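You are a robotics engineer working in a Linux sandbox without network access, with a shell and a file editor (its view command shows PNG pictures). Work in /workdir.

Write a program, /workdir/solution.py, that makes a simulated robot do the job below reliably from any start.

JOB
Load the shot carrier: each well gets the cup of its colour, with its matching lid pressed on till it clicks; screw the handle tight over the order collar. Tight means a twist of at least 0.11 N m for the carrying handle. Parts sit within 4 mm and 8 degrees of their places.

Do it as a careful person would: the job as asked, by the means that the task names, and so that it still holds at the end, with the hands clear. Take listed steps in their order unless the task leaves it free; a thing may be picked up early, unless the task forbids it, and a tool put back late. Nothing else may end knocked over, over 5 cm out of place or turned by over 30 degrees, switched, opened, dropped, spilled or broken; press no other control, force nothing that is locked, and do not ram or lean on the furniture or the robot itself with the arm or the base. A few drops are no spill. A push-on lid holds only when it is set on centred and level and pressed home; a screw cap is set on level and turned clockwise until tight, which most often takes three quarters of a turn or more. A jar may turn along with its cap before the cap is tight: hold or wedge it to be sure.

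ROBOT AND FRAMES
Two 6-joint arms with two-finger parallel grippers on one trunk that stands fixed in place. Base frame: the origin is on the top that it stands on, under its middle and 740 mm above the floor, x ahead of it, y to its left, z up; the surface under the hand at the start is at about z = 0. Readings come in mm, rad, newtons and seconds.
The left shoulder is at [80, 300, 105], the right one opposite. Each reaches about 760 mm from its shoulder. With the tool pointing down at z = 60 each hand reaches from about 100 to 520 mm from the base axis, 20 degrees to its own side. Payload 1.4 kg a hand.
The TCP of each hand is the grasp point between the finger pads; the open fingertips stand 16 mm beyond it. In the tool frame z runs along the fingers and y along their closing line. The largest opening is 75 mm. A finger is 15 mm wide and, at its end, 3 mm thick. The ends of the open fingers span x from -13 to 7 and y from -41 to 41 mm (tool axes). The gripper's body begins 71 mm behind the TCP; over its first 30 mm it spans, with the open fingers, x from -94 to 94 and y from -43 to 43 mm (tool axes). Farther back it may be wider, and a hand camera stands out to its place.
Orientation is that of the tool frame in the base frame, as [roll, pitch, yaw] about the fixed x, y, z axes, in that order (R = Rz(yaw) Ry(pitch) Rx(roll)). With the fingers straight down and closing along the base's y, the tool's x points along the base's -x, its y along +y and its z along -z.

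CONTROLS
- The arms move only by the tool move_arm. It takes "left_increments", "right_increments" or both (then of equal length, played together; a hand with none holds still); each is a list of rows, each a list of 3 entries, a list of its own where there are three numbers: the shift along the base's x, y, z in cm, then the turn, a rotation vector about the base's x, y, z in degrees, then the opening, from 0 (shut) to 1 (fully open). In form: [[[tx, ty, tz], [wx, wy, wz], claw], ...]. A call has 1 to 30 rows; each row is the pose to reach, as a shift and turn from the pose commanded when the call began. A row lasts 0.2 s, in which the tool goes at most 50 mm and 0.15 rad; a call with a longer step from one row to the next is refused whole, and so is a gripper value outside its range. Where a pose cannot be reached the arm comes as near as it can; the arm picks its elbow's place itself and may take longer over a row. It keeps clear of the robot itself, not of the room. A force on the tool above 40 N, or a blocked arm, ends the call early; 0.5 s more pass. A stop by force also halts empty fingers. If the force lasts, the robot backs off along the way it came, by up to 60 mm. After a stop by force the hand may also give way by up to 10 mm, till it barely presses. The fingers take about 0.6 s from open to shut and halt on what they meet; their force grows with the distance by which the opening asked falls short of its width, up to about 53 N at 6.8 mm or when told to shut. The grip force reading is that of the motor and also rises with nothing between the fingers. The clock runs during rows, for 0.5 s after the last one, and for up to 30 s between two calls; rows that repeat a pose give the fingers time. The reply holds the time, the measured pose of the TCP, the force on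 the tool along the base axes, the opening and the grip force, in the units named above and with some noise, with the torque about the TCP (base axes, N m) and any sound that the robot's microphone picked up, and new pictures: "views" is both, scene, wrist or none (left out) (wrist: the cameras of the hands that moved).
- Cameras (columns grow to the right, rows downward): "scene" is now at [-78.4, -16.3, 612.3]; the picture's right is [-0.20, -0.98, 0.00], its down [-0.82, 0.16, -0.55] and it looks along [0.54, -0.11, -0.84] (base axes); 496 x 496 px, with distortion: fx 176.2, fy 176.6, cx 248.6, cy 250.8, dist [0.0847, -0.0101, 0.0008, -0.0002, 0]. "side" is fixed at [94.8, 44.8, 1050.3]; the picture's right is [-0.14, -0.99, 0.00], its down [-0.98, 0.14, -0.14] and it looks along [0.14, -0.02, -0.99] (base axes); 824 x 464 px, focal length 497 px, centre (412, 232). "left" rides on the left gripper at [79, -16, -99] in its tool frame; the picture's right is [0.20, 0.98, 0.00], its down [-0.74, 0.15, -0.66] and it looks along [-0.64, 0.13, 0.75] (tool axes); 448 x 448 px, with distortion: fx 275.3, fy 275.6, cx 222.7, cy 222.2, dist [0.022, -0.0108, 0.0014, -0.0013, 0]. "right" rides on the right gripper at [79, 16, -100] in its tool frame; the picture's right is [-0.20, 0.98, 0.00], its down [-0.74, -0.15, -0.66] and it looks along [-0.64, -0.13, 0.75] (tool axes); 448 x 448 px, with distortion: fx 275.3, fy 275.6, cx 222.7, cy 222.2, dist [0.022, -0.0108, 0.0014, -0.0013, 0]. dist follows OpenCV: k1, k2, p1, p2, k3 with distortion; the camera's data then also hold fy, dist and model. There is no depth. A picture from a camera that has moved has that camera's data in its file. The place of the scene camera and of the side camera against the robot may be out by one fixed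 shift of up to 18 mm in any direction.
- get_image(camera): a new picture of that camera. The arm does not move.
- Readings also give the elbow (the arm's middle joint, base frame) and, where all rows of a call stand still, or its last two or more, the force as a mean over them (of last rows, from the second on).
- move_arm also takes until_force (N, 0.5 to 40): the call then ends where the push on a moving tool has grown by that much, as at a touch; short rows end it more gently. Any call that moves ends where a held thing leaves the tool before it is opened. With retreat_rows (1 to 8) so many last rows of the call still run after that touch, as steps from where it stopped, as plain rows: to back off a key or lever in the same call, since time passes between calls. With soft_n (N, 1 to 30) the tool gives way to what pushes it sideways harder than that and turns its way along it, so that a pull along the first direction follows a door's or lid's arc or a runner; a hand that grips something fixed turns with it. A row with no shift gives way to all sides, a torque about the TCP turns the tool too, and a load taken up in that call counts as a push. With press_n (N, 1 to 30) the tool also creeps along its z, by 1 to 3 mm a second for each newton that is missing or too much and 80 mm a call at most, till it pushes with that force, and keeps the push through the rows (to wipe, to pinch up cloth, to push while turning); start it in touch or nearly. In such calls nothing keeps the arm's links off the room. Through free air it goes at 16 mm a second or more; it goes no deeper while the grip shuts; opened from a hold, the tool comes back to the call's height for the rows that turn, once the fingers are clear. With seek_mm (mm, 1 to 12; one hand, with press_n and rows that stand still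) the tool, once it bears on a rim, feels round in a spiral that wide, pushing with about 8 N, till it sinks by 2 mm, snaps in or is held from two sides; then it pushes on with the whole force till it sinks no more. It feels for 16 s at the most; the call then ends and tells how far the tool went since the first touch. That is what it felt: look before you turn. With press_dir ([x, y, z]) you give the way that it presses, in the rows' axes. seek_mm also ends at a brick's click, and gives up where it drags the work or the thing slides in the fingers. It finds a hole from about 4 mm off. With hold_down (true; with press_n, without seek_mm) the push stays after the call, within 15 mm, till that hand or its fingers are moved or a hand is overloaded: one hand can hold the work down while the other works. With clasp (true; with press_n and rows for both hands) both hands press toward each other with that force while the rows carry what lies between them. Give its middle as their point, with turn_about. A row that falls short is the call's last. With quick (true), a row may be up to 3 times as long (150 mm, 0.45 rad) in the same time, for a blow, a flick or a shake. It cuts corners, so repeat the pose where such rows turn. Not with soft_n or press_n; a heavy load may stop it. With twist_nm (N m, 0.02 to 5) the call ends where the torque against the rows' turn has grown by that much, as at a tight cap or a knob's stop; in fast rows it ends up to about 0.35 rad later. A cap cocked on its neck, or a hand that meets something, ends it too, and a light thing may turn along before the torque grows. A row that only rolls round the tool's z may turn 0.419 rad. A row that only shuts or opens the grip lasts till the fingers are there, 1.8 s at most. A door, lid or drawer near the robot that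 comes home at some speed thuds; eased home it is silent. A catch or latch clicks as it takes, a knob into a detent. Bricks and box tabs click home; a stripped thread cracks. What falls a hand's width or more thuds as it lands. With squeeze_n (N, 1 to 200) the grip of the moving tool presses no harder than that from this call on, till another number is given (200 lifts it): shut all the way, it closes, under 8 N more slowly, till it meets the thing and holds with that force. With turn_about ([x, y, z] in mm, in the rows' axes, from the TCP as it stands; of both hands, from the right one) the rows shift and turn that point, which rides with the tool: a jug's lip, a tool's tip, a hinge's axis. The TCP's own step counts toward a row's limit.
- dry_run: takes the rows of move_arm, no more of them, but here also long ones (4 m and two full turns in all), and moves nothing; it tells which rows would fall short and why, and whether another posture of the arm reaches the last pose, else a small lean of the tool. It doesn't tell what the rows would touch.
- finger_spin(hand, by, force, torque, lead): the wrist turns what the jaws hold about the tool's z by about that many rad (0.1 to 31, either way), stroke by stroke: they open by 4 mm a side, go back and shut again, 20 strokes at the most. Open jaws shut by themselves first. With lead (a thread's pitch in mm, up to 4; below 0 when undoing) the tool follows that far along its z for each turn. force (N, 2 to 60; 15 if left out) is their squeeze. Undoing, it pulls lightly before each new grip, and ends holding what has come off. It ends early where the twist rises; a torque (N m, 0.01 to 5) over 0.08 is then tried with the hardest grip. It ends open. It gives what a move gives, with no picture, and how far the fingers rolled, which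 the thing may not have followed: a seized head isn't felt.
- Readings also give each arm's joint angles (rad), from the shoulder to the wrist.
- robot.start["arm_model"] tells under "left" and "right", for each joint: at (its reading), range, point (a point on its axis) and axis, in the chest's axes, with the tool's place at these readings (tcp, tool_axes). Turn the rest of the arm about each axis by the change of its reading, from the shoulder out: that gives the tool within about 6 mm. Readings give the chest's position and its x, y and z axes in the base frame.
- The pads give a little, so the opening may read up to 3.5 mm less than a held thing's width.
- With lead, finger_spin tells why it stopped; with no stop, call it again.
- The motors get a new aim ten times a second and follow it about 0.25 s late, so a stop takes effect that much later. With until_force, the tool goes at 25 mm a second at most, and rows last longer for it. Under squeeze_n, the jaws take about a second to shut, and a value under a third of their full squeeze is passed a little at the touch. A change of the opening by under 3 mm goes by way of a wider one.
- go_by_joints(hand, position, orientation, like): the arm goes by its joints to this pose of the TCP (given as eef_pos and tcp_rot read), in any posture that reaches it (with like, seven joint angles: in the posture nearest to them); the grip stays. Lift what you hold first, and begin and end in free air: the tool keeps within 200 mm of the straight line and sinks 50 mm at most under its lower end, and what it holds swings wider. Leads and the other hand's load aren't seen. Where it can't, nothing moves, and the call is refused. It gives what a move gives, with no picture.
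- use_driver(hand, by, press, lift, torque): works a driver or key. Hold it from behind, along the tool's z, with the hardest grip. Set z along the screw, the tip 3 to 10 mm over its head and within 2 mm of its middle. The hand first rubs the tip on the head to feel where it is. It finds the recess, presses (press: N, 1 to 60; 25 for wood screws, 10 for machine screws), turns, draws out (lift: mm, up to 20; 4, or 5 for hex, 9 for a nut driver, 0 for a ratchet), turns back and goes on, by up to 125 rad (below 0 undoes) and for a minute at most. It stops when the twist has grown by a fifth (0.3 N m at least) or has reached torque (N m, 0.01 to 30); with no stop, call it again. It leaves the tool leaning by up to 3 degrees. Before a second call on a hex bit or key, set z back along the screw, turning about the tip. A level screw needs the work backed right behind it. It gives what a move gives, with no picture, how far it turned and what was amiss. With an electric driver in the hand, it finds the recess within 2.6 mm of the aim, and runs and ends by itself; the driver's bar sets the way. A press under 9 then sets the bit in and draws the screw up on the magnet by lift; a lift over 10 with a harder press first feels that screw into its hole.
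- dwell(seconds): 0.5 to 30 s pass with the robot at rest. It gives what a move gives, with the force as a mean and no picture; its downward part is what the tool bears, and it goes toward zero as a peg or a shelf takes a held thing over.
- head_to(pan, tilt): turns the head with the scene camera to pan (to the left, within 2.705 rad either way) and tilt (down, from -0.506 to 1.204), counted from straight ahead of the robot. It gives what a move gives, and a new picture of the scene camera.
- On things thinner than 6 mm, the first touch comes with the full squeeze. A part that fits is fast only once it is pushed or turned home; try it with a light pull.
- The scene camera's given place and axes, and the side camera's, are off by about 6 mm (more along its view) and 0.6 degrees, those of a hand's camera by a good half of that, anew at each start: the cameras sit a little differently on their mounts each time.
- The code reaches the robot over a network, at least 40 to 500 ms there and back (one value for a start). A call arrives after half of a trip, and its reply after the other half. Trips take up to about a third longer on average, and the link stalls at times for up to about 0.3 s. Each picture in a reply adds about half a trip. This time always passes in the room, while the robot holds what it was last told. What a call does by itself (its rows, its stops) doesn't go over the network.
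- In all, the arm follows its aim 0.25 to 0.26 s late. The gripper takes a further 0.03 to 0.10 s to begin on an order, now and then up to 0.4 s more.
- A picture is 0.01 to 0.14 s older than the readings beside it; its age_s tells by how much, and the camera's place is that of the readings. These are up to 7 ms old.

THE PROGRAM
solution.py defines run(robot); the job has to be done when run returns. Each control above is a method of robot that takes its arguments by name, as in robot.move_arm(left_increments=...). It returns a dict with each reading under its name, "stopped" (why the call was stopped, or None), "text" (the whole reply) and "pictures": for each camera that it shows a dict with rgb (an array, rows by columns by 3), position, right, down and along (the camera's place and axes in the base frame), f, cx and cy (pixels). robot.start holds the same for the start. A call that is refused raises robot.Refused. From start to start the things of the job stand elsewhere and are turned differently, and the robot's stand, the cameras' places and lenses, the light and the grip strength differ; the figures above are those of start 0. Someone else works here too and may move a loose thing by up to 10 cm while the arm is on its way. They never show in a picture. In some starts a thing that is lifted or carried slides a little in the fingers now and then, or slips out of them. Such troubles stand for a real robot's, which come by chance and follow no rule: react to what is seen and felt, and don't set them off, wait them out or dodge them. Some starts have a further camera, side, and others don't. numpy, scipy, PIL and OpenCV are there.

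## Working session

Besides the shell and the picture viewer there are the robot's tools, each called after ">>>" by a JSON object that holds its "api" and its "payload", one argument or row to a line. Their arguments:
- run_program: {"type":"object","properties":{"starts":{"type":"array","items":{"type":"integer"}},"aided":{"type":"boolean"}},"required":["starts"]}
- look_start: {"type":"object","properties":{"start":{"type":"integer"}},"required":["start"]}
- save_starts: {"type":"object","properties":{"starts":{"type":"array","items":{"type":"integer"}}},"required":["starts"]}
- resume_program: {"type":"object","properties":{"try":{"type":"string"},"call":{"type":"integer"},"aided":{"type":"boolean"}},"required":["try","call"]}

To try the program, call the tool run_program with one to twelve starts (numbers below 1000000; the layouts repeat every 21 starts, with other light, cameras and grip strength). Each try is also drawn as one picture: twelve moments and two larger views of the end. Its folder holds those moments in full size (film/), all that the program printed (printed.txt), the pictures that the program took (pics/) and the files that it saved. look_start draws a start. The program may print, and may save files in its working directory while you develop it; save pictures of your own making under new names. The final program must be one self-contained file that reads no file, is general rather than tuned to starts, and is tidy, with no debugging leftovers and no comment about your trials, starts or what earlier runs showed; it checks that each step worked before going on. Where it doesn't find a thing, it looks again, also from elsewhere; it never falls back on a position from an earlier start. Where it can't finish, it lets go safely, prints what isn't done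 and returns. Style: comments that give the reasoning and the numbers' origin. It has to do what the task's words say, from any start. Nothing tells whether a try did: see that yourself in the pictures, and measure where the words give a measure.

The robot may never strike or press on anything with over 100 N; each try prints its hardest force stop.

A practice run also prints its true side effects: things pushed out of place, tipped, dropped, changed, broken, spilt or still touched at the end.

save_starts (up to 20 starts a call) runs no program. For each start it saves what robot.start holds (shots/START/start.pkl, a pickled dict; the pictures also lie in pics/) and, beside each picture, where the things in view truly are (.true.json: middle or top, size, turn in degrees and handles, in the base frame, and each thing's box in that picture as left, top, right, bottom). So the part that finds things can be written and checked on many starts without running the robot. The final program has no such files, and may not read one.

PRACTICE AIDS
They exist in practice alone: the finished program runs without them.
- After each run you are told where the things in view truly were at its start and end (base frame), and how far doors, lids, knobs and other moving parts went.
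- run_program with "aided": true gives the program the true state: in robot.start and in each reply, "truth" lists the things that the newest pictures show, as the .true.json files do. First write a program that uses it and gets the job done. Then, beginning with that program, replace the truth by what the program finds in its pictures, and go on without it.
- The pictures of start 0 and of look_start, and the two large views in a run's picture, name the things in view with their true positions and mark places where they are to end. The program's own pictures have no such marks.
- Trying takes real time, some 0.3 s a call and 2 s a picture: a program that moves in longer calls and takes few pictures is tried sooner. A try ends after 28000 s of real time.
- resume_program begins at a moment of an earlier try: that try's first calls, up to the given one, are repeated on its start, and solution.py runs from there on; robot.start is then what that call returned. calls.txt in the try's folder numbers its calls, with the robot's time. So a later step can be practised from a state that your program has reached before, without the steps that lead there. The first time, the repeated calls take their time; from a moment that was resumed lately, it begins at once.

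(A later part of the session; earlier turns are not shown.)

```bash
cd /workdir; cat src/d_vision.py
```

```text
# ---------------------------------------------------------------------------- pictures

TABLE_RGB = np.float32([180, 145, 115])  # every picture is balanced so that the table has this colour


def ramp(value, low, high):
    return np.clip((value - low) / (high - low), 0, 1)


def likeness(rgb, stuff):
    """How much balanced colours look like a stuff, from 0 to 1."""
    r, g, b = (rgb[..., k] + 8 for k in range(3))
    warm, mellow = np.log(r / g), np.log(g / b)  # both about 0.22 on the table, 0.3 in its shadows
    if stuff == "red":
        return ramp(warm - 0.5 * np.abs(mellow), 0.25, 0.6)
    if stuff == "green":
        return ramp(-warm, 0.0, 0.4) * ramp(mellow, -0.05, 0.15)
    if stuff == "yellow":
        return ramp(mellow - warm, 0.12, 0.55) * ramp(warm, -0.2, -0.05)
    if stuff == "blue":
        return ramp(-mellow, 0.12, 0.45)
    if stuff == "white":
        return ramp(warm + mellow, 0.36, 0.18) * ramp(b, 100, 150)
    if stuff == "table":
        return ramp(np.hypot(warm - 0.24, mellow - 0.26), 0.22, 0.12) * ramp(g, 45, 70)
    if stuff == "paper":
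        return ramp(b, 110, 170) * ramp(warm, 0.19, 0.12)
    # Black plastic turns grey under a lamp, but never as warm as the table's shadows.
    return ramp(np.maximum(r, g) + 130 * np.clip(np.abs(warm + mellow), 0, 0.4), 170, 110)


def sample(image, pixels):
    pixels = np.asarray(pixels, np.float32)
    return cv2.remap(image, pixels[..., 0], pixels[..., 1], cv2.INTER_LINEAR, borderMode=cv2.BORDER_REPLICATE)


def frame_mask(image):
    return np.pad(np.zeros(np.subtract(image.shape[:2], 6), np.float32), 3, constant_values=1)


class View:
    """A colour-balanced picture, its camera, and a mask of what the robot hides in it."""

    def __init__(self, picture):
        rgb = np.asarray(picture["rgb"], np.float32)
        r, g, b = (rgb[::3, ::3, k] + 1 for k in range(3))
        table = (r / g > 1.08) & (r / g < 1.45) & (b / g > 0.68) & (b / g < 0.92) & (r / b > 1.24) & (g > 60)
        if table.sum() > 500:
            rgb = rgb * TABLE_RGB / np.percentile(rgb[::3, ::3][table], 65, axis=0).astype(np.float32)
        self.rgb = rgb
        axes = np.column_stack([picture["right"], picture["down"], picture["along"]])
        self.pose = Pose(picture["position"], Rotation.from_matrix(axes).as_matrix())
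        self.focal = np.array([picture["f"], picture.get("fy", picture["f"])])
        self.middle = np.array([picture["cx"], picture["cy"]]) - 0.5
        self.lens = np.array(picture.get("dist", np.zeros(5)), float)
        self.hidden = frame_mask(rgb)
        self.maps = {}

    def unmasked(self):
        view = copy.copy(self)
        view.hidden = frame_mask(self.rgb)
        return view

    def like(self, stuff):
        if stuff not in self.maps:
            self.maps[stuff] = likeness(self.rgb, stuff).astype(np.float32)
        return self.maps[stuff]

    def distort(self, x, y):
        k1, k2, p1, p2, k3 = self.lens
        r = x * x + y * y
        gain = 1 + r * (k1 + r * (k2 + r * k3))
        return x * gain + 2 * p1 * x * y + p2 * (r + 2 * x * x), y * gain + p1 * (r + 2 * y * y) + 2 * p2 * x * y

    def project(self, points):
        local = (np.asarray(points, float) - self.pose.p) @ self.pose.R
        # Clipped outside the picture, where the lens polynomial would fold back into it.
        flat = np.clip(local[..., :2] / np.maximum(local[..., 2:], 1e-3), -1.7, 1.7)
        return np.stack(self.distort(flat[..., 0], flat[..., 1]), -1) * self.focal + self.middle

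    def rays(self, pixels):
        seen = (np.asarray(pixels, float) - self.middle) / self.focal
        flat = seen.copy()
        for _ in range(6):
            flat += seen - np.stack(self.distort(flat[..., 0], flat[..., 1]), -1)
        return unit(np.concatenate([flat, np.ones_like(flat[..., :1])], -1)) @ self.pose.R.T

    def on_level(self, pixels, z):
        rays = self.rays(pixels)
        return self.pose.p + rays * ((z - self.pose.p[2]) / np.minimum(rays[..., 2], -1e-3))[..., None]

    def hide(self, points):
        """Mask the convex body with these corners, and three pixels round it."""
        ahead = (np.asarray(points) - self.pose.p) @ self.pose.R[:, 2] > 1
        if ahead.any():
            hull = cv2.convexHull(self.project(points)[ahead].round().astype(np.int32))
            cv2.fillConvexPoly(self.hidden, hull, 1.0)
            cv2.polylines(self.hidden, [hull], True, 1.0, 6)


# ---------------------------------------------------------------------------- outline fitting

Fit = namedtuple("Fit", "pose share count")  # share and count of the outline's points that lie on an edge


def first_hit(solids, eye, rays):
    """For each ray the stuff that it meets first ("" for none)."""
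    nearest, stuff = np.full(len(rays), np.inf), np.full(len(rays), "", "U8")
    flat = np.maximum(rays[:, 0] ** 2 + rays[:, 1] ** 2, 1e-12)
    rise = np.where(np.abs(rays[:, 2]) < 1e-9, 1e-9, rays[:, 2])
    for s in solids:
        offset = eye[:2] - [s.x, s.y]
        closest = -(rays[:, :2] @ offset) / flat
        miss = offset @ offset / flat - closest ** 2
        outer, inner = (np.sqrt(np.maximum(r * r / flat - miss, 0)) for r in (s.radius, s.bore))
        ends = np.sort([(s.bottom - eye[2]) / rise, (s.top - eye[2]) / rise], axis=0)
        enter, leave = np.maximum(ends[0], closest - outer), np.minimum(ends[1], closest + outer)
        enter = np.where(np.abs(enter - closest) < inner, closest + inner, enter)
        hit = (enter < leave) & (enter > 0) & (enter < nearest)
        nearest[hit], stuff[hit] = enter[hit], s.stuff
    return stuff


def outline(view, solids, pose):
    """The visible borders between stuffs: model points, their pixels, outward normals and stuffs."""
    eye = pose.inverse()(view.pose.p)
    points, tangents, stuffs = [], [], []
    for s in solids:
        if s.stuff in ("plain", "murky"):
            continue
        lines = [circle(r, z, int(20 + 1.6 * r)) for r in (s.radius, s.bore) if r
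                 for z in ([s.top, s.bottom] if s.top - s.bottom > 0.1 else [s.top])]
        along = [unit(np.cross(UP, line)) for line in lines]
        dx, dy = eye[:2] - [s.x, s.y]
        if np.hypot(dx, dy) > s.radius:
            heights = np.arange(s.bottom + 2, s.top - 1, 2.5)[:, None]
            for side in (-1, 1):
                angle = np.arctan2(dy, dx) + side * np.arccos(s.radius / np.hypot(dx, dy))
                lines.append(s.radius * heading(angle) + heights * UP)
                along.append(np.ones_like(heights) * UP)
        points.append(np.vstack(lines) + [s.x, s.y, 0])
        tangents += along
        stuffs += [s.stuff] * len(points[-1])
    points, stuffs = np.vstack(points), np.array(stuffs)
    pixels = view.project(pose(points))
    normals = unit((view.project(pose(points + 0.2 * np.vstack(tangents))) - pixels)[:, ::-1] * [-1, 1])
    far_a, a, b, far_b = (first_hit(solids, eye, view.rays(pixels + step * normals) @ pose.R)
                          for step in (-2.2, -0.4, 0.4, 2.2))
    keep = (a != b) & (a == far_a) & (b == far_b) & ((a == stuffs) | (b == stuffs)) & (a != "murky") & (b != "murky")
    keep &= sample(view.hidden, pixels[None])[0] < 0.01
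    normals[b == stuffs] *= -1
    return points[keep], pixels[keep], normals[keep], stuffs[keep]


def find_edges(view, pixels, normals, stuffs, reach):
    """Search up to `reach` pixels along each normal for the place where its stuff ends."""
    def across(centres, steps):
        return sample(view.rgb, centres[:, None] + steps[:, None] * normals[:, None])

    steps = np.arange(-reach - 1.5, reach + 1.6, 0.5)
    colours = across(pixels, steps)
    inner = (colours[:, :-6] + colours[:, 1:-5]) / 2
    outer = (colours[:, 6:] + colours[:, 5:-1]) / 2
    contrast = np.log((inner + 15) / (outer + 15))
    drop = np.minimum(norm(contrast) + 3 * norm(contrast - contrast.mean(-1, keepdims=True)), 2.5)
    for stuff in set(stuffs) - {"shiny"}:
        rows = stuffs == stuff
        fall = likeness(inner[rows], stuff) - likeness(outer[rows], stuff)
        if stuff in ("white", "black"):
            fall += contrast[rows][..., 2] if stuff == "white" else -contrast[rows][..., 0]
        drop[rows] *= ramp(fall, 0, 0.4)
    steps = steps[3:-3]
    best = (drop * (1 - 0.5 * (steps / reach) ** 2)).argmax(1)
    edges = pixels + steps[best, None] * normals
    # The edge lies where the colour is half way; in linear light, or bright things would look too large.
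    for _ in range(2):
        light = across(edges, np.arange(-2.5, 2.6, 0.5)) ** 2
        light -= 0.6 * light.mean(-1, keepdims=True)
        inner, outer = light[:, :2].mean(1, keepdims=True), light[:, -2:].mean(1, keepdims=True)
        inside = ((light[:, 2:-2] - outer) * (inner - outer)).sum(-1) / (((inner - outer) ** 2).sum(-1) + 1)
        edges += np.clip((inside.sum(1) - 3.5) / 2, -0.7, 0.7)[:, None] * normals
    return edges, drop[np.arange(len(best)), best] > 0.2


def fit_outline(view, solids, guess, shift_sd, turn_sd, reaches=(7, 4, 2.5, 2), pivot=(0, 0, 0), start=None):
    """Move a model from `start` until its outline lies on the picture's edges.

    shift_sd and turn_sd tell how far it may be from `guess`, along and about the frame's axes.
    """
    prior = 1 / np.r_[np.ones(3) * shift_sd, np.ones(3) * turn_sd].clip(1e-6) ** 2
    centre = guess(pivot)

    def posed(x):
        turn = rot(x[3:])
        return Pose(centre + x[:3] + turn @ (guess.p - centre), turn @ guess.R)

    x = np.zeros(6) if start is None else np.r_[start(pivot) - centre, rotvec(start.R @ guess.R.T)]
    for reach in reaches:
        points, pixels, normals, stuffs = outline(view, solids, posed(x))
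        if len(points) < 10:
            return Fit(guess, 0.0, 0)
        edges, found = find_edges(view, pixels, normals, stuffs, reach)

        def misses(x):
            return ((view.project(posed(x)(points)) - edges) * normals).sum(1)

        slopes = np.array([(misses(x + 1e-4 * e) - misses(x)) / 1e-4 for e in np.eye(6)]).T
        for scale in (0.6, 0.35, 0.22, 0.22):
            weights = found / (1 + (misses(x) / (scale * reach)) ** 2)
            # Neighbouring edges err together: they count as 30 independent ones, good to 0.3 pixels.
            weighted = slopes.T * weights * min(1, 30 / len(points)) / 0.3 ** 2
            x -= np.linalg.solve(weighted @ slopes + np.diag(prior), weighted @ misses(x) + prior * x)
    matched = found & (np.abs(misses(x)) < 1)
    return Fit(posed(x), matched.mean(), int(matched.sum()))


def best_fit(fits):
    return max(fits, key=lambda fit: fit.share)
```

```bash
cd /workdir; cat src/e_arm.py src/f_room.py
```

```text
# ---------------------------------------------------------------------------- an arm

WIDE = 75.0  # the largest opening
# Corners of a finger as (x, distance from its pad, z) in the tool frame, read off the hand pictures.
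FINGER = np.array([[8, 0, 15], [8, 3.5, 15], [-6, 0, 16], [10, 0, -74], [10, 24, -66], [-85, 0, -66]])
FINGER_APEX = np.array([6.0, 1.6, 14.0])
# A shake of about twice the joints' dead band (4 to 7 mrad), mixed so that little of it reaches the tool.
SHAKE = 0.014 * np.array([0.5, 0.6, -1, 1.5, 1, 1])
# How far an arm may be from its readings: six joint offsets, the lean and the shift of its base, its
# reach, and the turn of the camera on its mount.
ERROR_SD = np.r_[[3 * DEG] * 6, [1 * DEG] * 2, 20, 20, 5, 5, [0.35 * DEG] * 3]


class Arm:
    """Moves one arm in the working frame, correcting for what it has learned of its own errors."""

    def __init__(self, robot, hand):
        self.robot, self.hand = robot, hand
        self.error = np.zeros(len(ERROR_SD))
        self.clicks = 0
        self.take(robot.start)
        self.command = self.reading
        self.opening = WIDE
        self.parked = self.joints
        self.mount = self.reading.inverse() * View(robot.start["pictures"][hand]).pose
        self.held = None  # the thing between the fingers
        self.grasp = self.grip = None  # its pose in the tool frame: when it was taken, and as last seen

    def take(self, reply):
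        self.reply = reply
        self.reading = Pose(reply[self.hand + "_eef_pos"],
                            Rotation.from_euler("xyz", reply[self.hand + "_tcp_rot"]).as_matrix())
        self.width = reply[self.hand + "_grip_width"]
        self.clicks += any(sound in str(reply.get("heard")) for sound in ("snap", "click"))
        self.joints = inverse(self.hand, self.reading)  # finer than the joint readings
        if self.joints is None:
            self.joints = np.delete(reply[self.hand + "_joint angles"], 2)

    # What the readings mean

    def pose_at(self, joints, error=None):
        """Where the tool truly is when the joints read so."""
        error = self.error if error is None else error
        pose = forward(self.hand, joints + error[:6])
        foot = arm_base(self.hand) * [1, 1, 0]
        reach = error[11] * heading(-SIDE[self.hand] * joints[0])
        return Pose(foot + error[8:11], rot_y(error[7]) @ rot_x(error[6])) * pose.shifted(reach - foot)

    def joints_for(self, pose):
        """The joint readings that put the tool at a pose; None beyond the arm's length."""
        foot = arm_base(self.hand) * [1, 1, 0]
        base = Pose(foot + self.error[8:11], rot_y(self.error[7]) @ rot_x(self.error[6]))
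        local = base.inverse() * pose
        reach = self.error[11] * unit(local(-WRIST_TO_TCP) * [1, 1, 0])
        joints = inverse(self.hand, local.shifted(foot - reach))
        return None if joints is None else joints - self.error[:6]

    @property
    def pose(self):
        return self.pose_at(self.joints)

    # Moving

    def send(self, path, **options):
        """One move_arm call through a list of joint readings."""
        goals = [forward(self.hand, joints) for joints in path]
        rows = [[((g.p - self.command.p) / 10).tolist(), (rotvec(g.R @ self.command.R.T) / DEG).tolist(),
                 float(self.opening / WIDE)] for g in goals]
        self.take(self.robot.move_arm(**{self.hand + "_increments": rows}, **options))
        trouble = self.reply["stopped"] or next((why for key, why in self.reply.items() if "out of reach" in key), None)
        self.command = self.reading if trouble else goals[-1]
        if trouble:
            raise Failed(f"the {self.hand} arm did not get there: {trouble}")

    def follow(self, path):
        """Go through any number of joint readings, with rows put in where a step is too long for one."""
        rows = [self.aimed_joints()]
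        for joints in path:
            step = forward(self.hand, rows[-1]).inverse() * forward(self.hand, joints)
            rows += list(np.linspace(rows[-1], joints, int(max(norm(step.p) / 40, norm(rotvec(step.R)) / 0.12)) + 2)[1:])
        for part in np.array_split(rows[1:], (len(rows) + 28) // 30):
            self.send(part)

    def reach(self, pose):
        joints = self.joints_for(pose)
        if joint_margin(joints) < 0:
            raise Failed(f"the {self.hand} arm does not reach {pose.p.round()}")
        return joints

    def aimed_joints(self):
        joints = inverse(self.hand, self.command)
        return self.joints if joints is None else joints

    def aim(self):
        """The pose that the motors are now heading for."""
        return self.pose_at(self.aimed_joints())

    def glide(self, goal, step=12.0, shake=0.0, calm=0, **options):
        """Go straight to goal, `step` mm a row, shaking on the way and then less and less for `calm` rows."""
        start = self.aim()
        count = int(max(norm(goal.p - start.p) / step, norm(rotvec(goal.R @ start.R.T)) / 0.06)) + 1
        count = min(count, 30 - calm)
        path = [self.reach(start.toward(goal, (k + 1) / count)) for k in range(count)]
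        sizes = [shake] * count + list(np.linspace(shake or 1, 0, calm))
        path += path[-1:] * calm
        self.send([q + SHAKE * size * (-1) ** k for k, (q, size) in enumerate(zip(path, sizes))], **options)

    def settle(self, goal):
        """Come to rest at goal, in free air, to about half a millimetre."""
        self.glide(goal, calm=12)
        log("   settle", self.hand, (self.reading.p - self.command.p).round(1), (1000 * (self.joints - self.aimed_joints())).round())  # DEV
        # Free of friction, what is left between command and reading is sag, and a little chance.
        self.command = self.command.toward(self.reading, 0.6 if norm(self.reading.p - self.command.p) < 2 else 1)

    def stay(self, rows=1, **options):
        row = [[0, 0, 0], [0, 0, 0], float(self.opening / WIDE)]
        self.take(self.robot.move_arm(**{self.hand + "_increments": [row] * rows}, **options))
        return self.reply

    def set_opening(self, opening, **options):
        self.opening = min(opening, WIDE)
        self.stay(3, **options)

    def is_holding(self):
        """The pads give up to 3.5 mm, and a cup is 3 mm narrower below its rim."""
        return self.held is not None and -8 < self.width - 2 * self.held.radius < 3

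    # Seeing

    def look(self, rows=1):
        """A picture by the hand's camera, placed in the working frame, with the gripper masked."""
        view = View(self.stay(rows, views="wrist")["pictures"][self.hand])
        view.joints = self.joints
        view.pose = self.mount
        for side in (-1, 1):
            view.hide((FINGER + [0, self.width / 2, 0]) * [1, side, 1])
        view.hide([[x, y, z] for x in (-90, 0) for y in (-110, 0, 110) for z in (-64, -90)])
        view.pose = self.pose * self.mount
        return view

    def locate_camera(self, views):
        """Find the camera's place on the gripper from where the open fingertips show in its pictures."""
        # The dark fingers stay while the background changes, so a high percentile shows them alone.
        red = np.percentile([view.rgb[..., 0] for view in views], 70, axis=0).astype(np.float32)
        view = copy.copy(views[0])
        view.pose = self.mount
        tips = np.array([(FINGER_APEX + [0, WIDE / 2, 0]) * [1, side, 1] for side in (-1, 1)])
        seen = []
        for left, top in view.project(tips).astype(int) - 22:
            patch = cv2.resize(red[top:top + 56, left:left + 44], None, fx=4, fy=4, interpolation=cv2.INTER_CUBIC)
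            dark = patch < (np.percentile(patch[-40:], 10) + np.median(patch[:120])) / 2
            labels = cv2.connectedComponents(dark.astype(np.uint8))[1]
            rows, columns = np.nonzero(labels == np.bincount(np.r_[0, labels[-1][dark[-1]]]).argmax())
            apex = rows < rows.min() + 10
            seen.append([left + (columns[apex].mean() - 1.5) / 4, top + (rows[apex].mean() - 1.5) / 4])
        across = [np.eye(3) - np.outer(ray, ray) for ray in view.rays(seen)]
        place = np.linalg.solve(sum(across), across[0] @ tips[0] + across[1] @ tips[1])
        if norm(place - self.mount.p) < 10:  # the mounts vary by about 2 mm along each axis
            self.mount = Pose(place, self.mount.R)

    def calibrate(self, sightings):
        """Fit the arm's errors to (joint readings, a landmark's pose, its pose as seen from the camera)."""
        def misses(x):
            error = x * ERROR_SD
            mount = Pose(R=rot(error[12:] - self.error[12:])) * self.mount
            rows = []
            for joints, landmark, seen in sightings:
                placed = self.pose_at(joints, error) * mount * seen
                rows.append(np.r_[(placed.p - landmark.p) / 0.6, rotvec(placed.R @ landmark.R.T) / (0.25 * DEG)])
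            return np.array(rows)

        x = self.error / ERROR_SD
        for tolerance in (np.inf, 6, 3, 3):
            now = misses(x)
            weights = np.repeat(1 / (1 + (norm(now) / tolerance) ** 2 / 6), 6)
            slopes = np.array([(misses(x + 1e-3 * e) - now).ravel() / 1e-3 for e in np.eye(len(x))])
            x = x - np.linalg.solve(slopes * weights @ slopes.T + np.eye(len(x)), slopes * weights @ now.ravel() + x)
        left_over = norm(misses(x))
        self.mount = Pose(R=rot((x * ERROR_SD - self.error)[12:])) * self.mount
        self.error = x * ERROR_SD
        return left_over


# ---------------------------------------------------------------------------- keeping clear

# Radius and height of the upright cylinder that holds each kind of thing.
BULK = {"cup": (25.0, CUP_HEIGHT), "lid": (28.0, LID_HEIGHT), "collar": (13.5, COLLAR_HEIGHT),
        "handle": (16.0, HANDLE_HEIGHT), "stand": (27.0, 20.0)}
LEAFLET_HALF, LEAFLET_LENGTH, LEAFLET_SLOPE, LEAFLET_TO_WALL = 210.0, 297.0, 63 * DEG, 210.0
# The head's mast with its clamp, and the arms' feet with their plates: x, y, radius, top.
FIXTURES = [(0, 0, 25, 560), (0, 0, 58, 45)] + [(60, side * y, 45, top) for side in (-1, 1)
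                                                for y, top in ((230, 12), (300, 60), (370, 12))]


class Thing:
    def __init__(self, kind, colour, place):
        self.kind, self.colour, self.place = kind, colour, np.array(place, float)
        self.name = f"{colour} {kind}" if colour else kind
        self.solids = part_solids(kind, colour)
        self.radius, self.height = BULK[kind]
        self.seat = None  # its foot in the carrier's frame, once it is loaded


@functools.lru_cache(None)
def hand_balls(hand, opening):
    """Balls (x, y, z, radius) in the tool frame that cover fingers, gripper body and camera."""
    balls = [(x, y, -88, 22) for x in (-75, -45, -15) for y in (-42, 0, 42)]
    balls += [(-44, 0, -125, 42), (35, -10 * SIDE[hand], -115, 22), (81, -16 * SIDE[hand], -104, 25)]
    for z, back, thickness in ((13, -8, 4), (5, -14, 5), (-5, -21, 7), (-17, -30, 10), (-30, -40, 14),
                               (-45, -51, 18), (-60, -70, 26)):
        r = thickness / 2
        balls += [(x, side * (opening / 2 + r), z, r) for side in (-1, 1) for x in np.linspace(back + r, 8 - r, 4)]
    return np.array(balls)


def arm_balls(arm, joints, opening, load=None):
    """The same for the whole arm in the working frame; load is a thing and its pose in the tool frame."""
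    pose = arm.pose_at(joints)
    ideal, (shoulder, elbow, corner, wrist, hub) = chain(arm.hand, joints + arm.error[:6])
    links = np.vstack([hub, np.linspace(wrist, corner, 6), np.linspace(elbow, shoulder, 6)]) + pose.p - ideal.p
    balls = hand_balls(arm.hand, round(opening))
    balls = [np.c_[pose(balls[:, :3]), balls[:, 3]], np.c_[links, [40, 42, 40, 40, 40, 45, 52, 52, 45, 42, 42, 42, 55]]]
    if load:
        thing, grip = load
        rims = np.vstack([circle(r, z, 8) for r in (0.4 * thing.radius, thing.radius) for z in (0, thing.height / 2)])
        balls.insert(0, np.c_[(pose * grip)(rims), np.zeros(len(rims))])
    return np.vstack(balls)


class Room:
    """What stands on the table, and the ways of an arm between it."""

    def __init__(self, arms):
        self.arms = arms
        self.things = {}
        self.carrier = None  # its pose
        self.wells = {}
        self.leaflet = None  # pose of the middle of its lower edge, x toward the wall
        self.random = np.random.default_rng(0)

    def fixtures(self):
        return FIXTURES + np.r_[np.mean([arm.error[8:10] for arm in self.arms.values()], axis=0), 0, 0]

    def other(self, arm):
        return next(a for a in self.arms.values() if a is not arm)

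    def loose_things(self):
        return [t for t in self.things.values() if t.seat is None and all(t is not a.held for a in self.arms.values())]

    def loaded_solids(self, but=None):
        """The carrier with what sits on it; a closed cup only hides what is behind it."""
        loaded = [t for t in self.things.values() if t.seat is not None and t is not but]
        closed = [t.colour for t in loaded if t.kind == "lid"]
        return carrier_solids(self.wells) + [s._replace(stuff="plain") if t.kind == "cup" and t.colour in closed else s
                                             for t in loaded for s in moved_solids(t.solids, t.seat)]

    def obstacles(self, arm, spare=(), tall=False, later=False):
        """A function that gives the least distance of some balls from everything but the things in spare.

        With tall, the whole table counts as being as high as the handle, wherever that may have been put.
        With later, the other arm counts as parked.
        """
        posts = list(self.fixtures())
        posts += [(*t.place[:2], t.radius, t.place[2] + t.height) for t in self.things.values()
                  if t not in spare and not any(t is a.held for a in self.arms.values())]
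        if self.carrier:
            posts += [(*self.carrier([s.x, s.y, 0])[:2], s.radius, s.top) for s in carrier_solids(self.wells)]
        posts = np.array(posts, float)
        other = self.other(arm)
        others = arm_balls(other, other.parked if later else other.joints, WIDE)

        def gap(balls):
            centres, radii = balls[:-2, :3], balls[:-2, 3]  # the last two are the shoulder, which stays put
            beside = norm(centres[:, None, :2] - posts[:, :2]) - posts[:, 2]
            above = centres[:, 2:] - posts[:, 3]
            gaps = np.where((beside > 0) & (above > 0), np.hypot(beside, above), np.maximum(beside, above)).min(1)
            gaps = np.minimum(gaps, (cdist(centres, others[:, :3]) - others[:, 3]).min(1))
            gaps[:-11] = np.minimum(gaps[:-11], norm(centres[:-11, :2] - balls[-1, :2]) - 45 + 99 * (centres[:-11, 2] > 200))
            # Fingers and their load are meant to come close to the table; the rest of the arm is not.
            gaps = np.minimum(gaps, centres[:, 2] + (-HANDLE_HEIGHT if tall else 100 * (radii < 20)))
            if self.leaflet:
                x, y, z = self.leaflet.inverse()(centres).T
                sheet = np.max([z * np.cos(LEAFLET_SLOPE) - x * np.sin(LEAFLET_SLOPE), np.abs(y) - LEAFLET_HALF,
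                                z - LEAFLET_LENGTH * np.sin(LEAFLET_SLOPE)], axis=0)
                gaps = np.minimum(gaps, np.minimum(sheet, LEAFLET_TO_WALL - x) - 10)
            return (gaps - radii).min()

        return gap

    def route(self, arm, goal, effort=4):
        """Joint readings along a free way to goal; with more effort, narrower ways will do."""
        load = (arm.held, arm.grip) if arm.held else None
        may_lean = not (arm.held and arm.held.kind == "cup")
        foot = arm_base(arm.hand) * [1, 1, 0]

        # Ways are straight in (bearing, radius, height, yaw from the bearing, tilt).
        def polar(pose):
            (x, y, z), (yaw, tilt) = pose.p - foot, yaw_and_tilt(pose.R)
            return np.array([np.arctan2(y, x), np.hypot(x, y), z, wrap(yaw - np.arctan2(y, x)), tilt])

        def joints_at(point):
            bearing, radius, height, yaw, tilt = point
            return arm.joints_for(Pose(foot + radius * heading(bearing) + height * UP, tool_axes(bearing + yaw, tilt)))

        ends = np.array([polar(arm.aim()), polar(goal)])
        scale = np.array([max(*ends[:, 1], 300), 1, 1, 300, 300])

        def spread(corners, step, ease=False):
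            lengths = np.r_[0, np.cumsum(norm(np.diff(corners, axis=0) * scale))]
            shares = np.linspace(0, 1, int(lengths[-1] / step) + 4)
            if ease:
                shares = (1 - np.cos(np.pi * shares)) / 2
            return np.array([np.interp(shares * lengths[-1], lengths, c) for c in np.transpose(corners)]).T

        def leaned(point):
            while may_lean and joint_margin(joints_at(point)) < 0.06 and point[4] < 65 * DEG:
                point = point + [0, 0, 0, 0, 4 * DEG]
            return point

        def detours(count):
            for height in (0, 100, 125, 150, 175, 200):
                for farthest in (900, 500, 440, 380, 300):
                    yield [leaned(np.array([p[0], min(p[1], farthest), max(height, p[2]), p[3], p[4]])) for p in ends]
            for _ in range(count):
                vias = ends + self.random.normal(size=(2, 5)) * [0.15, 70, 0, 0.4, 0]
                vias[:, 2] = np.maximum(ends[:, 2], self.random.uniform(80, 220, 2))
                lifts = ends + self.random.uniform(0, 50, (2, 1)) * [0, 0, 1, 0, 0]
                yield [leaned(point) for point in (lifts[0], *vias, lifts[1])]

        def is_free(corners, gap, margin, at_ends):
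            points = spread(corners, 18)[1:-1]
            for point in points[self.random.permutation(len(points))]:
                joints = joints_at(point)
                # The ends may lie close to things, so the gap need only grow on the way from them.
                needed = min(margin, *(at_ends - 2 + margin / 50 * norm((ends - point)[:, :2] * scale[:2])))
                if joint_margin(joints) < 0.005 or gap(arm_balls(arm, joints, arm.width, load)) < needed:
                    return False
            return True

        for tall, margin, count in ((True, 22, 0), (False, 35, 40), (False, 20, 200), (False, 8, 400))[:effort]:
            tests = [(gap, margin, np.array([gap(arm_balls(arm, q, arm.width, load)) for q in (arm.joints, arm.reach(goal))]))
                     for gap in [self.obstacles(arm, tall=t) for t in {tall, False}]]
            for vias in detours(count):
                corners = [ends[0], *vias, ends[1]]
                if all(is_free(corners, *test) for test in tests):
                    path = [joints_at(point) for point in spread(corners, 16 if load else 22, ease=True)[1:]]
                    if all(joints is not None for joints in path):
                        return path
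        raise Failed(f"no free way for the {arm.hand} arm to {goal.p.round()}")

    def travel(self, arm, goal):
        arm.follow(self.route(arm, goal))
```

```bash
cd /workdir; cat src/g_find.py src/h_survey.py
```

```text
# ---------------------------------------------------------------------------- finding things

def grid(*axes):
    return np.stack(np.meshgrid(*axes, indexing="ij"), -1).reshape(-1, len(axes)).astype(float)


def disc(radius, z):
    return np.vstack([circle(0.35 * radius, z, 4), circle(0.7 * radius, z, 8), circle(radius, z, 14)])


def agreement(views, probes, places):
    """How well a thing at each place (x, y, yaw) explains the pictures.

    A probe is (points of the thing, a stuff, a weight): the weight counts as far as they show that stuff.
    """
    scores = []
    for some in np.array_split(places, len(places) // 4000 + 1):
        score = np.zeros(len(some))
        for points, stuff, weight in probes:
            flat = (some[:, :1] + 1j * some[:, 1:2]) + np.exp(1j * some[:, 2:]) * (points[:, 0] + 1j * points[:, 1])
            spots = np.stack([flat.real, flat.imag, np.broadcast_to(points[:, 2], flat.shape)], -1)
            shown, seen = 0, 0
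            for view in views:
                pixels = view.project(spots)
                visible = 1 - sample(view.hidden, pixels)
                shown = shown + (sample(view.like(stuff), pixels) * visible).mean(1)
                seen = seen + visible.mean(1)
            score += weight * shown / (np.maximum(seen, 0.35) + 0.1)
        scores.append(score)
    return np.concatenate(scores)


def best_place(views, probes, places, steps):
    """The best of these places, refined from the steps between them down to an eighth; and its score."""
    for _ in range(4):
        leaders = places[np.argsort(-agreement(views, probes, places))[:6]]
        steps = np.array(steps) / 2
        places = (leaders[:, None] + grid(*[[-s, 0, s] if s else [0] for s in steps])).reshape(-1, 3)
    scores = agreement(views, probes, places)
    return places[scores.argmax()], scores.max()


def find_leaflet(views):
    """The leaning sheet: paper along its edges, bare table before it, no paper beside or above it."""
    def sheet(ups, sides):
        up, side = grid(ups, sides).T
        return np.c_[up * np.cos(LEAFLET_SLOPE), side, up * np.sin(LEAFLET_SLOPE)]

    across, upward = np.linspace(-195, 195, 14), np.linspace(15, 270, 7)
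    places = grid(np.arange(150, 800, 20), np.arange(-500, 501, 20), np.arange(-110, 111, 5) * DEG)
    for band, steps in ((18, (20, 20, 5 * DEG)), (6, (16, 16, 3 * DEG))):
        inside, outside = LEAFLET_HALF - band, LEAFLET_HALF + band
        probes = [(sheet([band], across), "paper", 1), (sheet([band], across), "table", -0.5),
                  (grid([-1.5 * band], across, [0]), "table", 1), (sheet([100, 200], across), "table", -1),
                  (sheet(upward, [-inside, inside]), "paper", 1), (sheet(upward, [-outside, outside]), "paper", -1)]
        place, score = best_place(views, probes, places, steps)
        places = place[None]
    return Pose([*place[:2], 0], rot_z(place[2])), score


def well_probes(middle, colour, top=None):
    """An empty well is a ring of its colour; a filled one shows a disc of it, at the height `top`."""
    if top:
        return [(disc(21, top) + middle * [1, 1, 0], colour, 1 / 3)]
    return [(circle(24, WELL_TOP - 7, 12) + middle * [1, 1, 0], colour, 1 / 3),
            (circle(6, WELL_TOP - 7, 4) + middle * [1, 1, 0], colour, -1 / 3)]


def find_carrier(view, wells=None, near=None, tops=()):
    """The black disc with three coloured rings: its pose, its wells and a score of about 1."""
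    middle, span = ([400, 0, 0], 450) if near is None else (near * [1, 1, 0], 130)
    places = middle + grid(np.arange(-span, span, 8), np.arange(-span, span, 8), [0])
    plate = [(disc(72, DECK), "table", -1), (disc(72, DECK), "black", 1), (circle(98, DECK / 2, 16), "black", -1)]
    plate += [(disc(66, WELL_TOP), colour, 1) for colour in COLOURS]
    places = places[np.argsort(-agreement([view], plate, places))[:40]]
    places = (places[:, None] + grid([-2, 2], [-2, 2], np.arange(0, 360, 6) * DEG)).reshape(-1, 3)
    if wells is None:
        middles = [WELL_CIRCLE * heading(angle * DEG) + DECK * UP for angle in (0, 120, 240)]
        rings = [{colour: agreement([view], well_probes(m, colour), places) for colour in COLOURS} for m in middles]
        order = max(itertools.permutations(COLOURS, 3), key=lambda o: sum(r[c] for r, c in zip(rings, o)).max())
        wells = dict(zip(order, middles))
    probes = [probe for colour, m in wells.items() for probe in well_probes(m, colour, dict(tops).get(colour))]
    place, score = best_place([view], probes, places, (4, 4, 6 * DEG))
    return Pose([*place[:2], 0], rot_z(place[2])), wells, score


def part_probes(thing):
    """The top of a part shows its stuff, and what lies round it does not."""
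    stuff, z, inner, outer = {"cup": (thing.colour, DRINK_LEVEL, 19, 28), "lid": (thing.colour, LID_HEIGHT - 4, 25, 34),
                              "collar": ("white", COLLAR_HEIGHT - 2, 11, 21), "stand": ("white", 4, 24, 32),
                              "handle": ("black", HANDLE_HEIGHT - 8, 14, 27)}[thing.kind]
    return [(disc(inner, z), stuff, 1), (circle(outer, z, 16), stuff, -0.8), (circle(outer + 8, z, 12), "table", 0.2)]


def find_part(views, thing, allowed):
    """The best place for a part among those that show its stuff and pass the test `allowed`; and its score."""
    probes = part_probes(thing)
    top, stuff, _ = probes[0]
    spots = np.vstack([view.on_level(2 * np.argwhere((view.like(stuff) - view.hidden)[::2, ::2] > 0.6)[:, ::-1], top[0, 2])
                       for view in views] + [thing.place])
    places = np.unique((spots * [1, 1, 0] / 7).round(), axis=0) * 7
    places = places[allowed(places)]
    return best_place(views, probes, places, (7, 7, 0)) if len(places) else (thing.place, 0.0)


def hide_solids(view, solids, pose):
    for s in solids:
        view.hide(pose(np.vstack([circle(s.radius + 1, z, 16) for z in (s.bottom, s.top)]) + [s.x, s.y, 0]))


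def hide_arm(view, arm):
    for *centre, radius in arm_balls(arm, arm.joints, arm.width):
        if (centre - view.pose.p) @ view.pose.R[:, 2] > 2 * radius:
            view.hide(centre + circle(0.85 * radius + 4, 0, 10) @ view.pose.R.T)


# ---------------------------------------------------------------------------- looking round

SEEN, SURE = 0.55, 0.8  # scores of a part's probes; a clear sight of it gives about 1


class Survey(Room):
    """Fills the room with what the cameras show, and keeps it up to date."""

    def __init__(self, robot):
        super().__init__({hand: Arm(robot, hand) for hand in SIDE})
        self.robot = robot

    def bearing(self, arm, place):
        x, y, _ = place - arm_base(arm.hand)
        return np.arctan2(y, x)

    def go_to_first(self, arm, poses, margin=25):
        """Travel to the first of these poses that is ahead of the mast, within reach and well above everything."""
        gap = self.obstacles(arm, tall=True)
        for pose in poses:
            joints = arm.joints_for(pose)
            if pose.p[0] > 40 and joint_margin(joints) > 0.06 and gap(arm_balls(arm, joints, WIDE)) > margin:
                try:
                    arm.follow(self.route(arm, pose, effort=3))
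                except Failed:
                    continue
                return pose
        return None

    def rise(self, arm):
        """Straight up until the fingers are above everything, leaning the hand as far as that takes; then open."""
        height = max([HANDLE_HEIGHT] + [t.place[2] + t.height for t in self.things.values()]) + 50
        for lean in range(0, 50, 5) if arm.pose.p[2] < height - 5 else ():
            pose = Pose([*arm.pose.p[:2], height], arm.pose.R @ rot_y(-lean * DEG))
            if min(joint_margin(arm.joints_for(arm.aim().toward(pose, share))) - 0.1 * share for share in (0.2, 0.5, 1)) > 0:
                arm.glide(pose)
                break
        if arm.width < WIDE - 2:
            arm.set_opening(WIDE)

    def park(self, arm):
        """Fold the arm up, as far to its own side as the wall lets it."""
        foot = arm_base(arm.hand) * [1, 1, 0]
        poses = [Pose(foot + radius * heading(bearing) + 170 * UP, tool_axes(bearing, 15 * DEG))
                 for bearing in SIDE[arm.hand] * DEG * np.array([30, 15, 0, -15, -30, -45]) for radius in (200, 160)]
        if min(norm(pose.p - arm.pose.p) for pose in poses) > 12:
            self.go_to_first(arm, poses)
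        arm.parked = arm.joints

    def hide_robot(self, view, arms):
        for arm in arms:
            hide_arm(view, arm)
        for x, y, radius, top in self.fixtures():
            view.hide(np.vstack([circle(radius + 5, z, 12) for z in np.linspace(0, top, 12)]) + [x, y, 0])
        return view

    def scene_view(self):
        return self.hide_robot(View(self.robot.get_image(camera="scene")["pictures"]["scene"]), self.arms.values())

    def hand_view(self, arm):
        return self.hide_robot(arm.look(), [self.other(arm)])

    def view_poses(self, arm, place, turn, tilt, height=150):
        """Poses from which the camera has a place in the clear half of its picture, the nearest to the wish first."""
        for less, more, higher in sorted(itertools.product((0, 0.3, 0.6, 1), range(0, 41, 8), (0, 40, 90)),
                                         key=lambda c: 40 * c[0] + c[1] + c[2] / 3):
            lean = (tilt + more) * DEG
            if lean < 52 * DEG:
                axes = tool_axes(self.bearing(arm, place) + (1 - less) * turn * DEG, lean)
                eye = axes @ arm.mount.p + height * UP + higher * UP
                ray = axes @ rot_y(-21 * DEG) @ UP
                yield Pose(place * [1, 1, 0] - (eye - ray * (eye[2] - DECK) / ray[2]) * [1, 1, 0] + (height + higher) * UP, axes)

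    def look_at(self, arm, place, turn=0, tilt=0, height=150):
        """A view of a place, or None if the arm cannot get one."""
        return self.go_to_first(arm, self.view_poses(arm, place, turn, tilt, height)) and self.hand_view(arm)

    def calibrate(self, arm):
        """Look at the carrier in postures that differ in every joint, and fit the arm's errors to that."""
        views, seen = [], []
        solids = carrier_solids(self.wells)
        for turn, tilt in ((0, 12), (45, 0), (50, 28), (0, 34), (-50, 28), (-45, 0), (0, -8)):
            view = self.look_at(arm, self.carrier.p, turn, tilt)
            if view is None:
                continue
            views.append(view)
            rough = find_carrier(view, self.wells, self.carrier.p)[0]
            fit = fit_outline(view, solids, rough, 30, 5 * DEG, (9, 6, 4, 3, 2, 2))
            log("calibration view", arm.hand, turn, tilt, fit.share, fit.count, (fit.pose.p - self.carrier.p).round(1))  # DEV
            if fit.share > 0.6 and fit.count > 150 and (not seen or norm(fit.pose.p - self.carrier.p) < 25):
                seen.append((view.joints, self.carrier, view.pose.inverse() * fit.pose))
                arm.calibrate(seen)
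        if len(seen) < 3:
            return []
        arm.locate_camera(views)
        left_over = arm.calibrate(seen)
        log("calibrated", arm.hand, left_over.round(1), (arm.error / ERROR_SD).round(2))  # DEV
        for view in views:
            view.pose = arm.pose_at(view.joints) * arm.mount
        return views

    def sweep(self, arm):
        """Pictures of the table all round an arm."""
        foot = arm_base(arm.hand) * [1, 1, 0]
        views = []
        for bearing in SIDE[arm.hand] * DEG * np.array([-65, -35, -5, 25]):
            pose = self.go_to_first(arm, [Pose(foot + radius * heading(bearing) + 180 * UP, tool_axes(bearing, tilt * DEG))
                                          for radius, tilt in ((215, 10), (215, 17), (160, 20))])
            if pose:
                views.append(self.hand_view(arm))
        return views

    def is_open_table(self, places, thing):
        """Which of these places a thing could stand at."""
        x, y, _ = self.leaflet.inverse()(places).T
        free = (x < LEAFLET_TO_WALL) & ((x < 0) | (np.abs(y) > LEAFLET_HALF))
        free &= np.min([norm((places - arm_base(hand))[:, :2]) for hand in SIDE], axis=0) < 880
        free &= (places[:, 0] > -20) & (norm(places - self.carrier.p) > 70 + thing.radius)
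        for *middle, radius, _ in self.fixtures():
            free &= norm(places[:, :2] - middle) > radius + 10
        for t in self.things.values():
            if t is not thing:
                free &= norm((places - t.place)[:, :2]) > 0.7 * (t.radius + thing.radius)
        return free

    def hide_known(self, views, but=None):
        """Mask the carrier and the known things, so that they are not taken for the one that is sought."""
        for view in views:
            hide_solids(view, self.loaded_solids(but), self.carrier)
            for thing in self.loose_things():
                if thing is not but:
                    hide_solids(view, thing.solids, Pose(thing.place))
        return views

    def identify(self, views, wanted):
        """Enter the wanted things that the views show, the surest first; return the scores of all."""
        def search(thing):
            return find_part(views, thing, lambda places: self.is_open_table(places, thing))

        self.hide_known(views)
        found, scores = {t: search(t) for t in wanted}, {}
        while found:
            thing = max(found, key=lambda t: found[t][1])
            thing.place, scores[thing] = found.pop(thing)
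            log("found", thing.name, thing.place.round(), round(scores[thing], 2), true_miss(self, thing.name, thing.place))  # DEV
            if scores[thing] > SEEN:
                self.things[thing.name] = thing
                self.hide_known(views)
                found.update({t: search(t) for t in found if t.colour == thing.colour})
        return scores

    def close_views(self, place):
        """Views of a place and 10 cm round it from three sides, by the nearer arm if it can."""
        views = []
        for arm in sorted(self.arms.values(), key=lambda a: norm(arm_base(a.hand) - place)):
            if len(views) < 2:
                self.park(self.other(arm))
                views += filter(None, [self.look_at(arm, place, turn, 0, 180) for turn in (45, 0, -45)])
        return views

    def wide_views(self):
        views = []
        for arm in self.arms.values():
            self.park(self.other(arm))
            views += self.sweep(arm)
            self.park(arm)
        return views + [self.scene_view()]

    def seek(self, thing):
        """Look for a thing round its last place, then all over the table; only a close look counts."""
        views = []
        for wide in (False, True, False, False):
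            views += self.hide_known(self.wide_views() if wide else self.close_views(thing.place), thing)
            place, score = find_part(views, thing, lambda places: self.is_open_table(places, thing))
            near = norm(place - thing.place) < 120 and not wide
            log("seek", thing.name, wide, len(views), place.round(), score, true_miss(self, thing.name, place))  # DEV
            keep("seek", views=views, job=self, name=thing.name)  # DEV
            if score > SEEN / 2:
                thing.place = place
            if score > SEEN and near:
                self.things[thing.name] = thing
                return
        raise Failed(f"the {thing.name} is nowhere to be seen")

    def strays(self, view, target):
        """The loose things that a view shows near the target, away from where they were."""
        def is_stray(thing):
            def allowed(places):
                moved = norm(places - thing.place)
                return (moved > 25) & (moved < 120) & (norm(places - target.place) < 130) & self.is_open_table(places, thing)
            return find_part([view], thing, allowed)[1] > 0.7

        self.hide_known([view])
        return [t for t in self.loose_things() if t is not target and is_stray(t)]

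    def look_round(self):
        for arm in self.arms.values():
            self.rise(arm)
        scene = self.scene_view()
        self.leaflet, _ = find_leaflet([scene])
        self.carrier, self.wells, _ = find_carrier(scene)
        for arm in self.arms.values():
            self.park(arm)
        self.carrier, self.wells, _ = find_carrier(self.scene_view())
        views = []
        for arm in self.arms.values():
            for _ in range(3):
                own = self.calibrate(arm)
                own = own and own + self.sweep(arm)
                self.park(arm)
                scene = self.scene_view()
                carrier = find_carrier(scene, self.wells)[0]
                if own and norm(carrier.p - self.carrier.p) < 12:
                    break
                log("carrier moved", carrier.p, self.carrier.p, len(own))  # DEV
                self.carrier = carrier  # the landmark was moved meanwhile
            else:
                raise Failed(f"the {arm.hand} camera does not see the carrier well")
            views += own
        views.append(scene)
        wanted = [Thing(kind, colour, np.zeros(3)) for kind in ("cup", "lid") for colour in COLOURS]
        wanted += [Thing(kind, None, np.zeros(3)) for kind in ("collar", "handle", "stand")]
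        keep("survey", views=views, job=self)  # DEV
        for thing, score in self.identify(views, wanted).items():
            if score < SURE and thing.kind != "stand" and thing.colour in (None, *self.wells):
                self.seek(thing)
```

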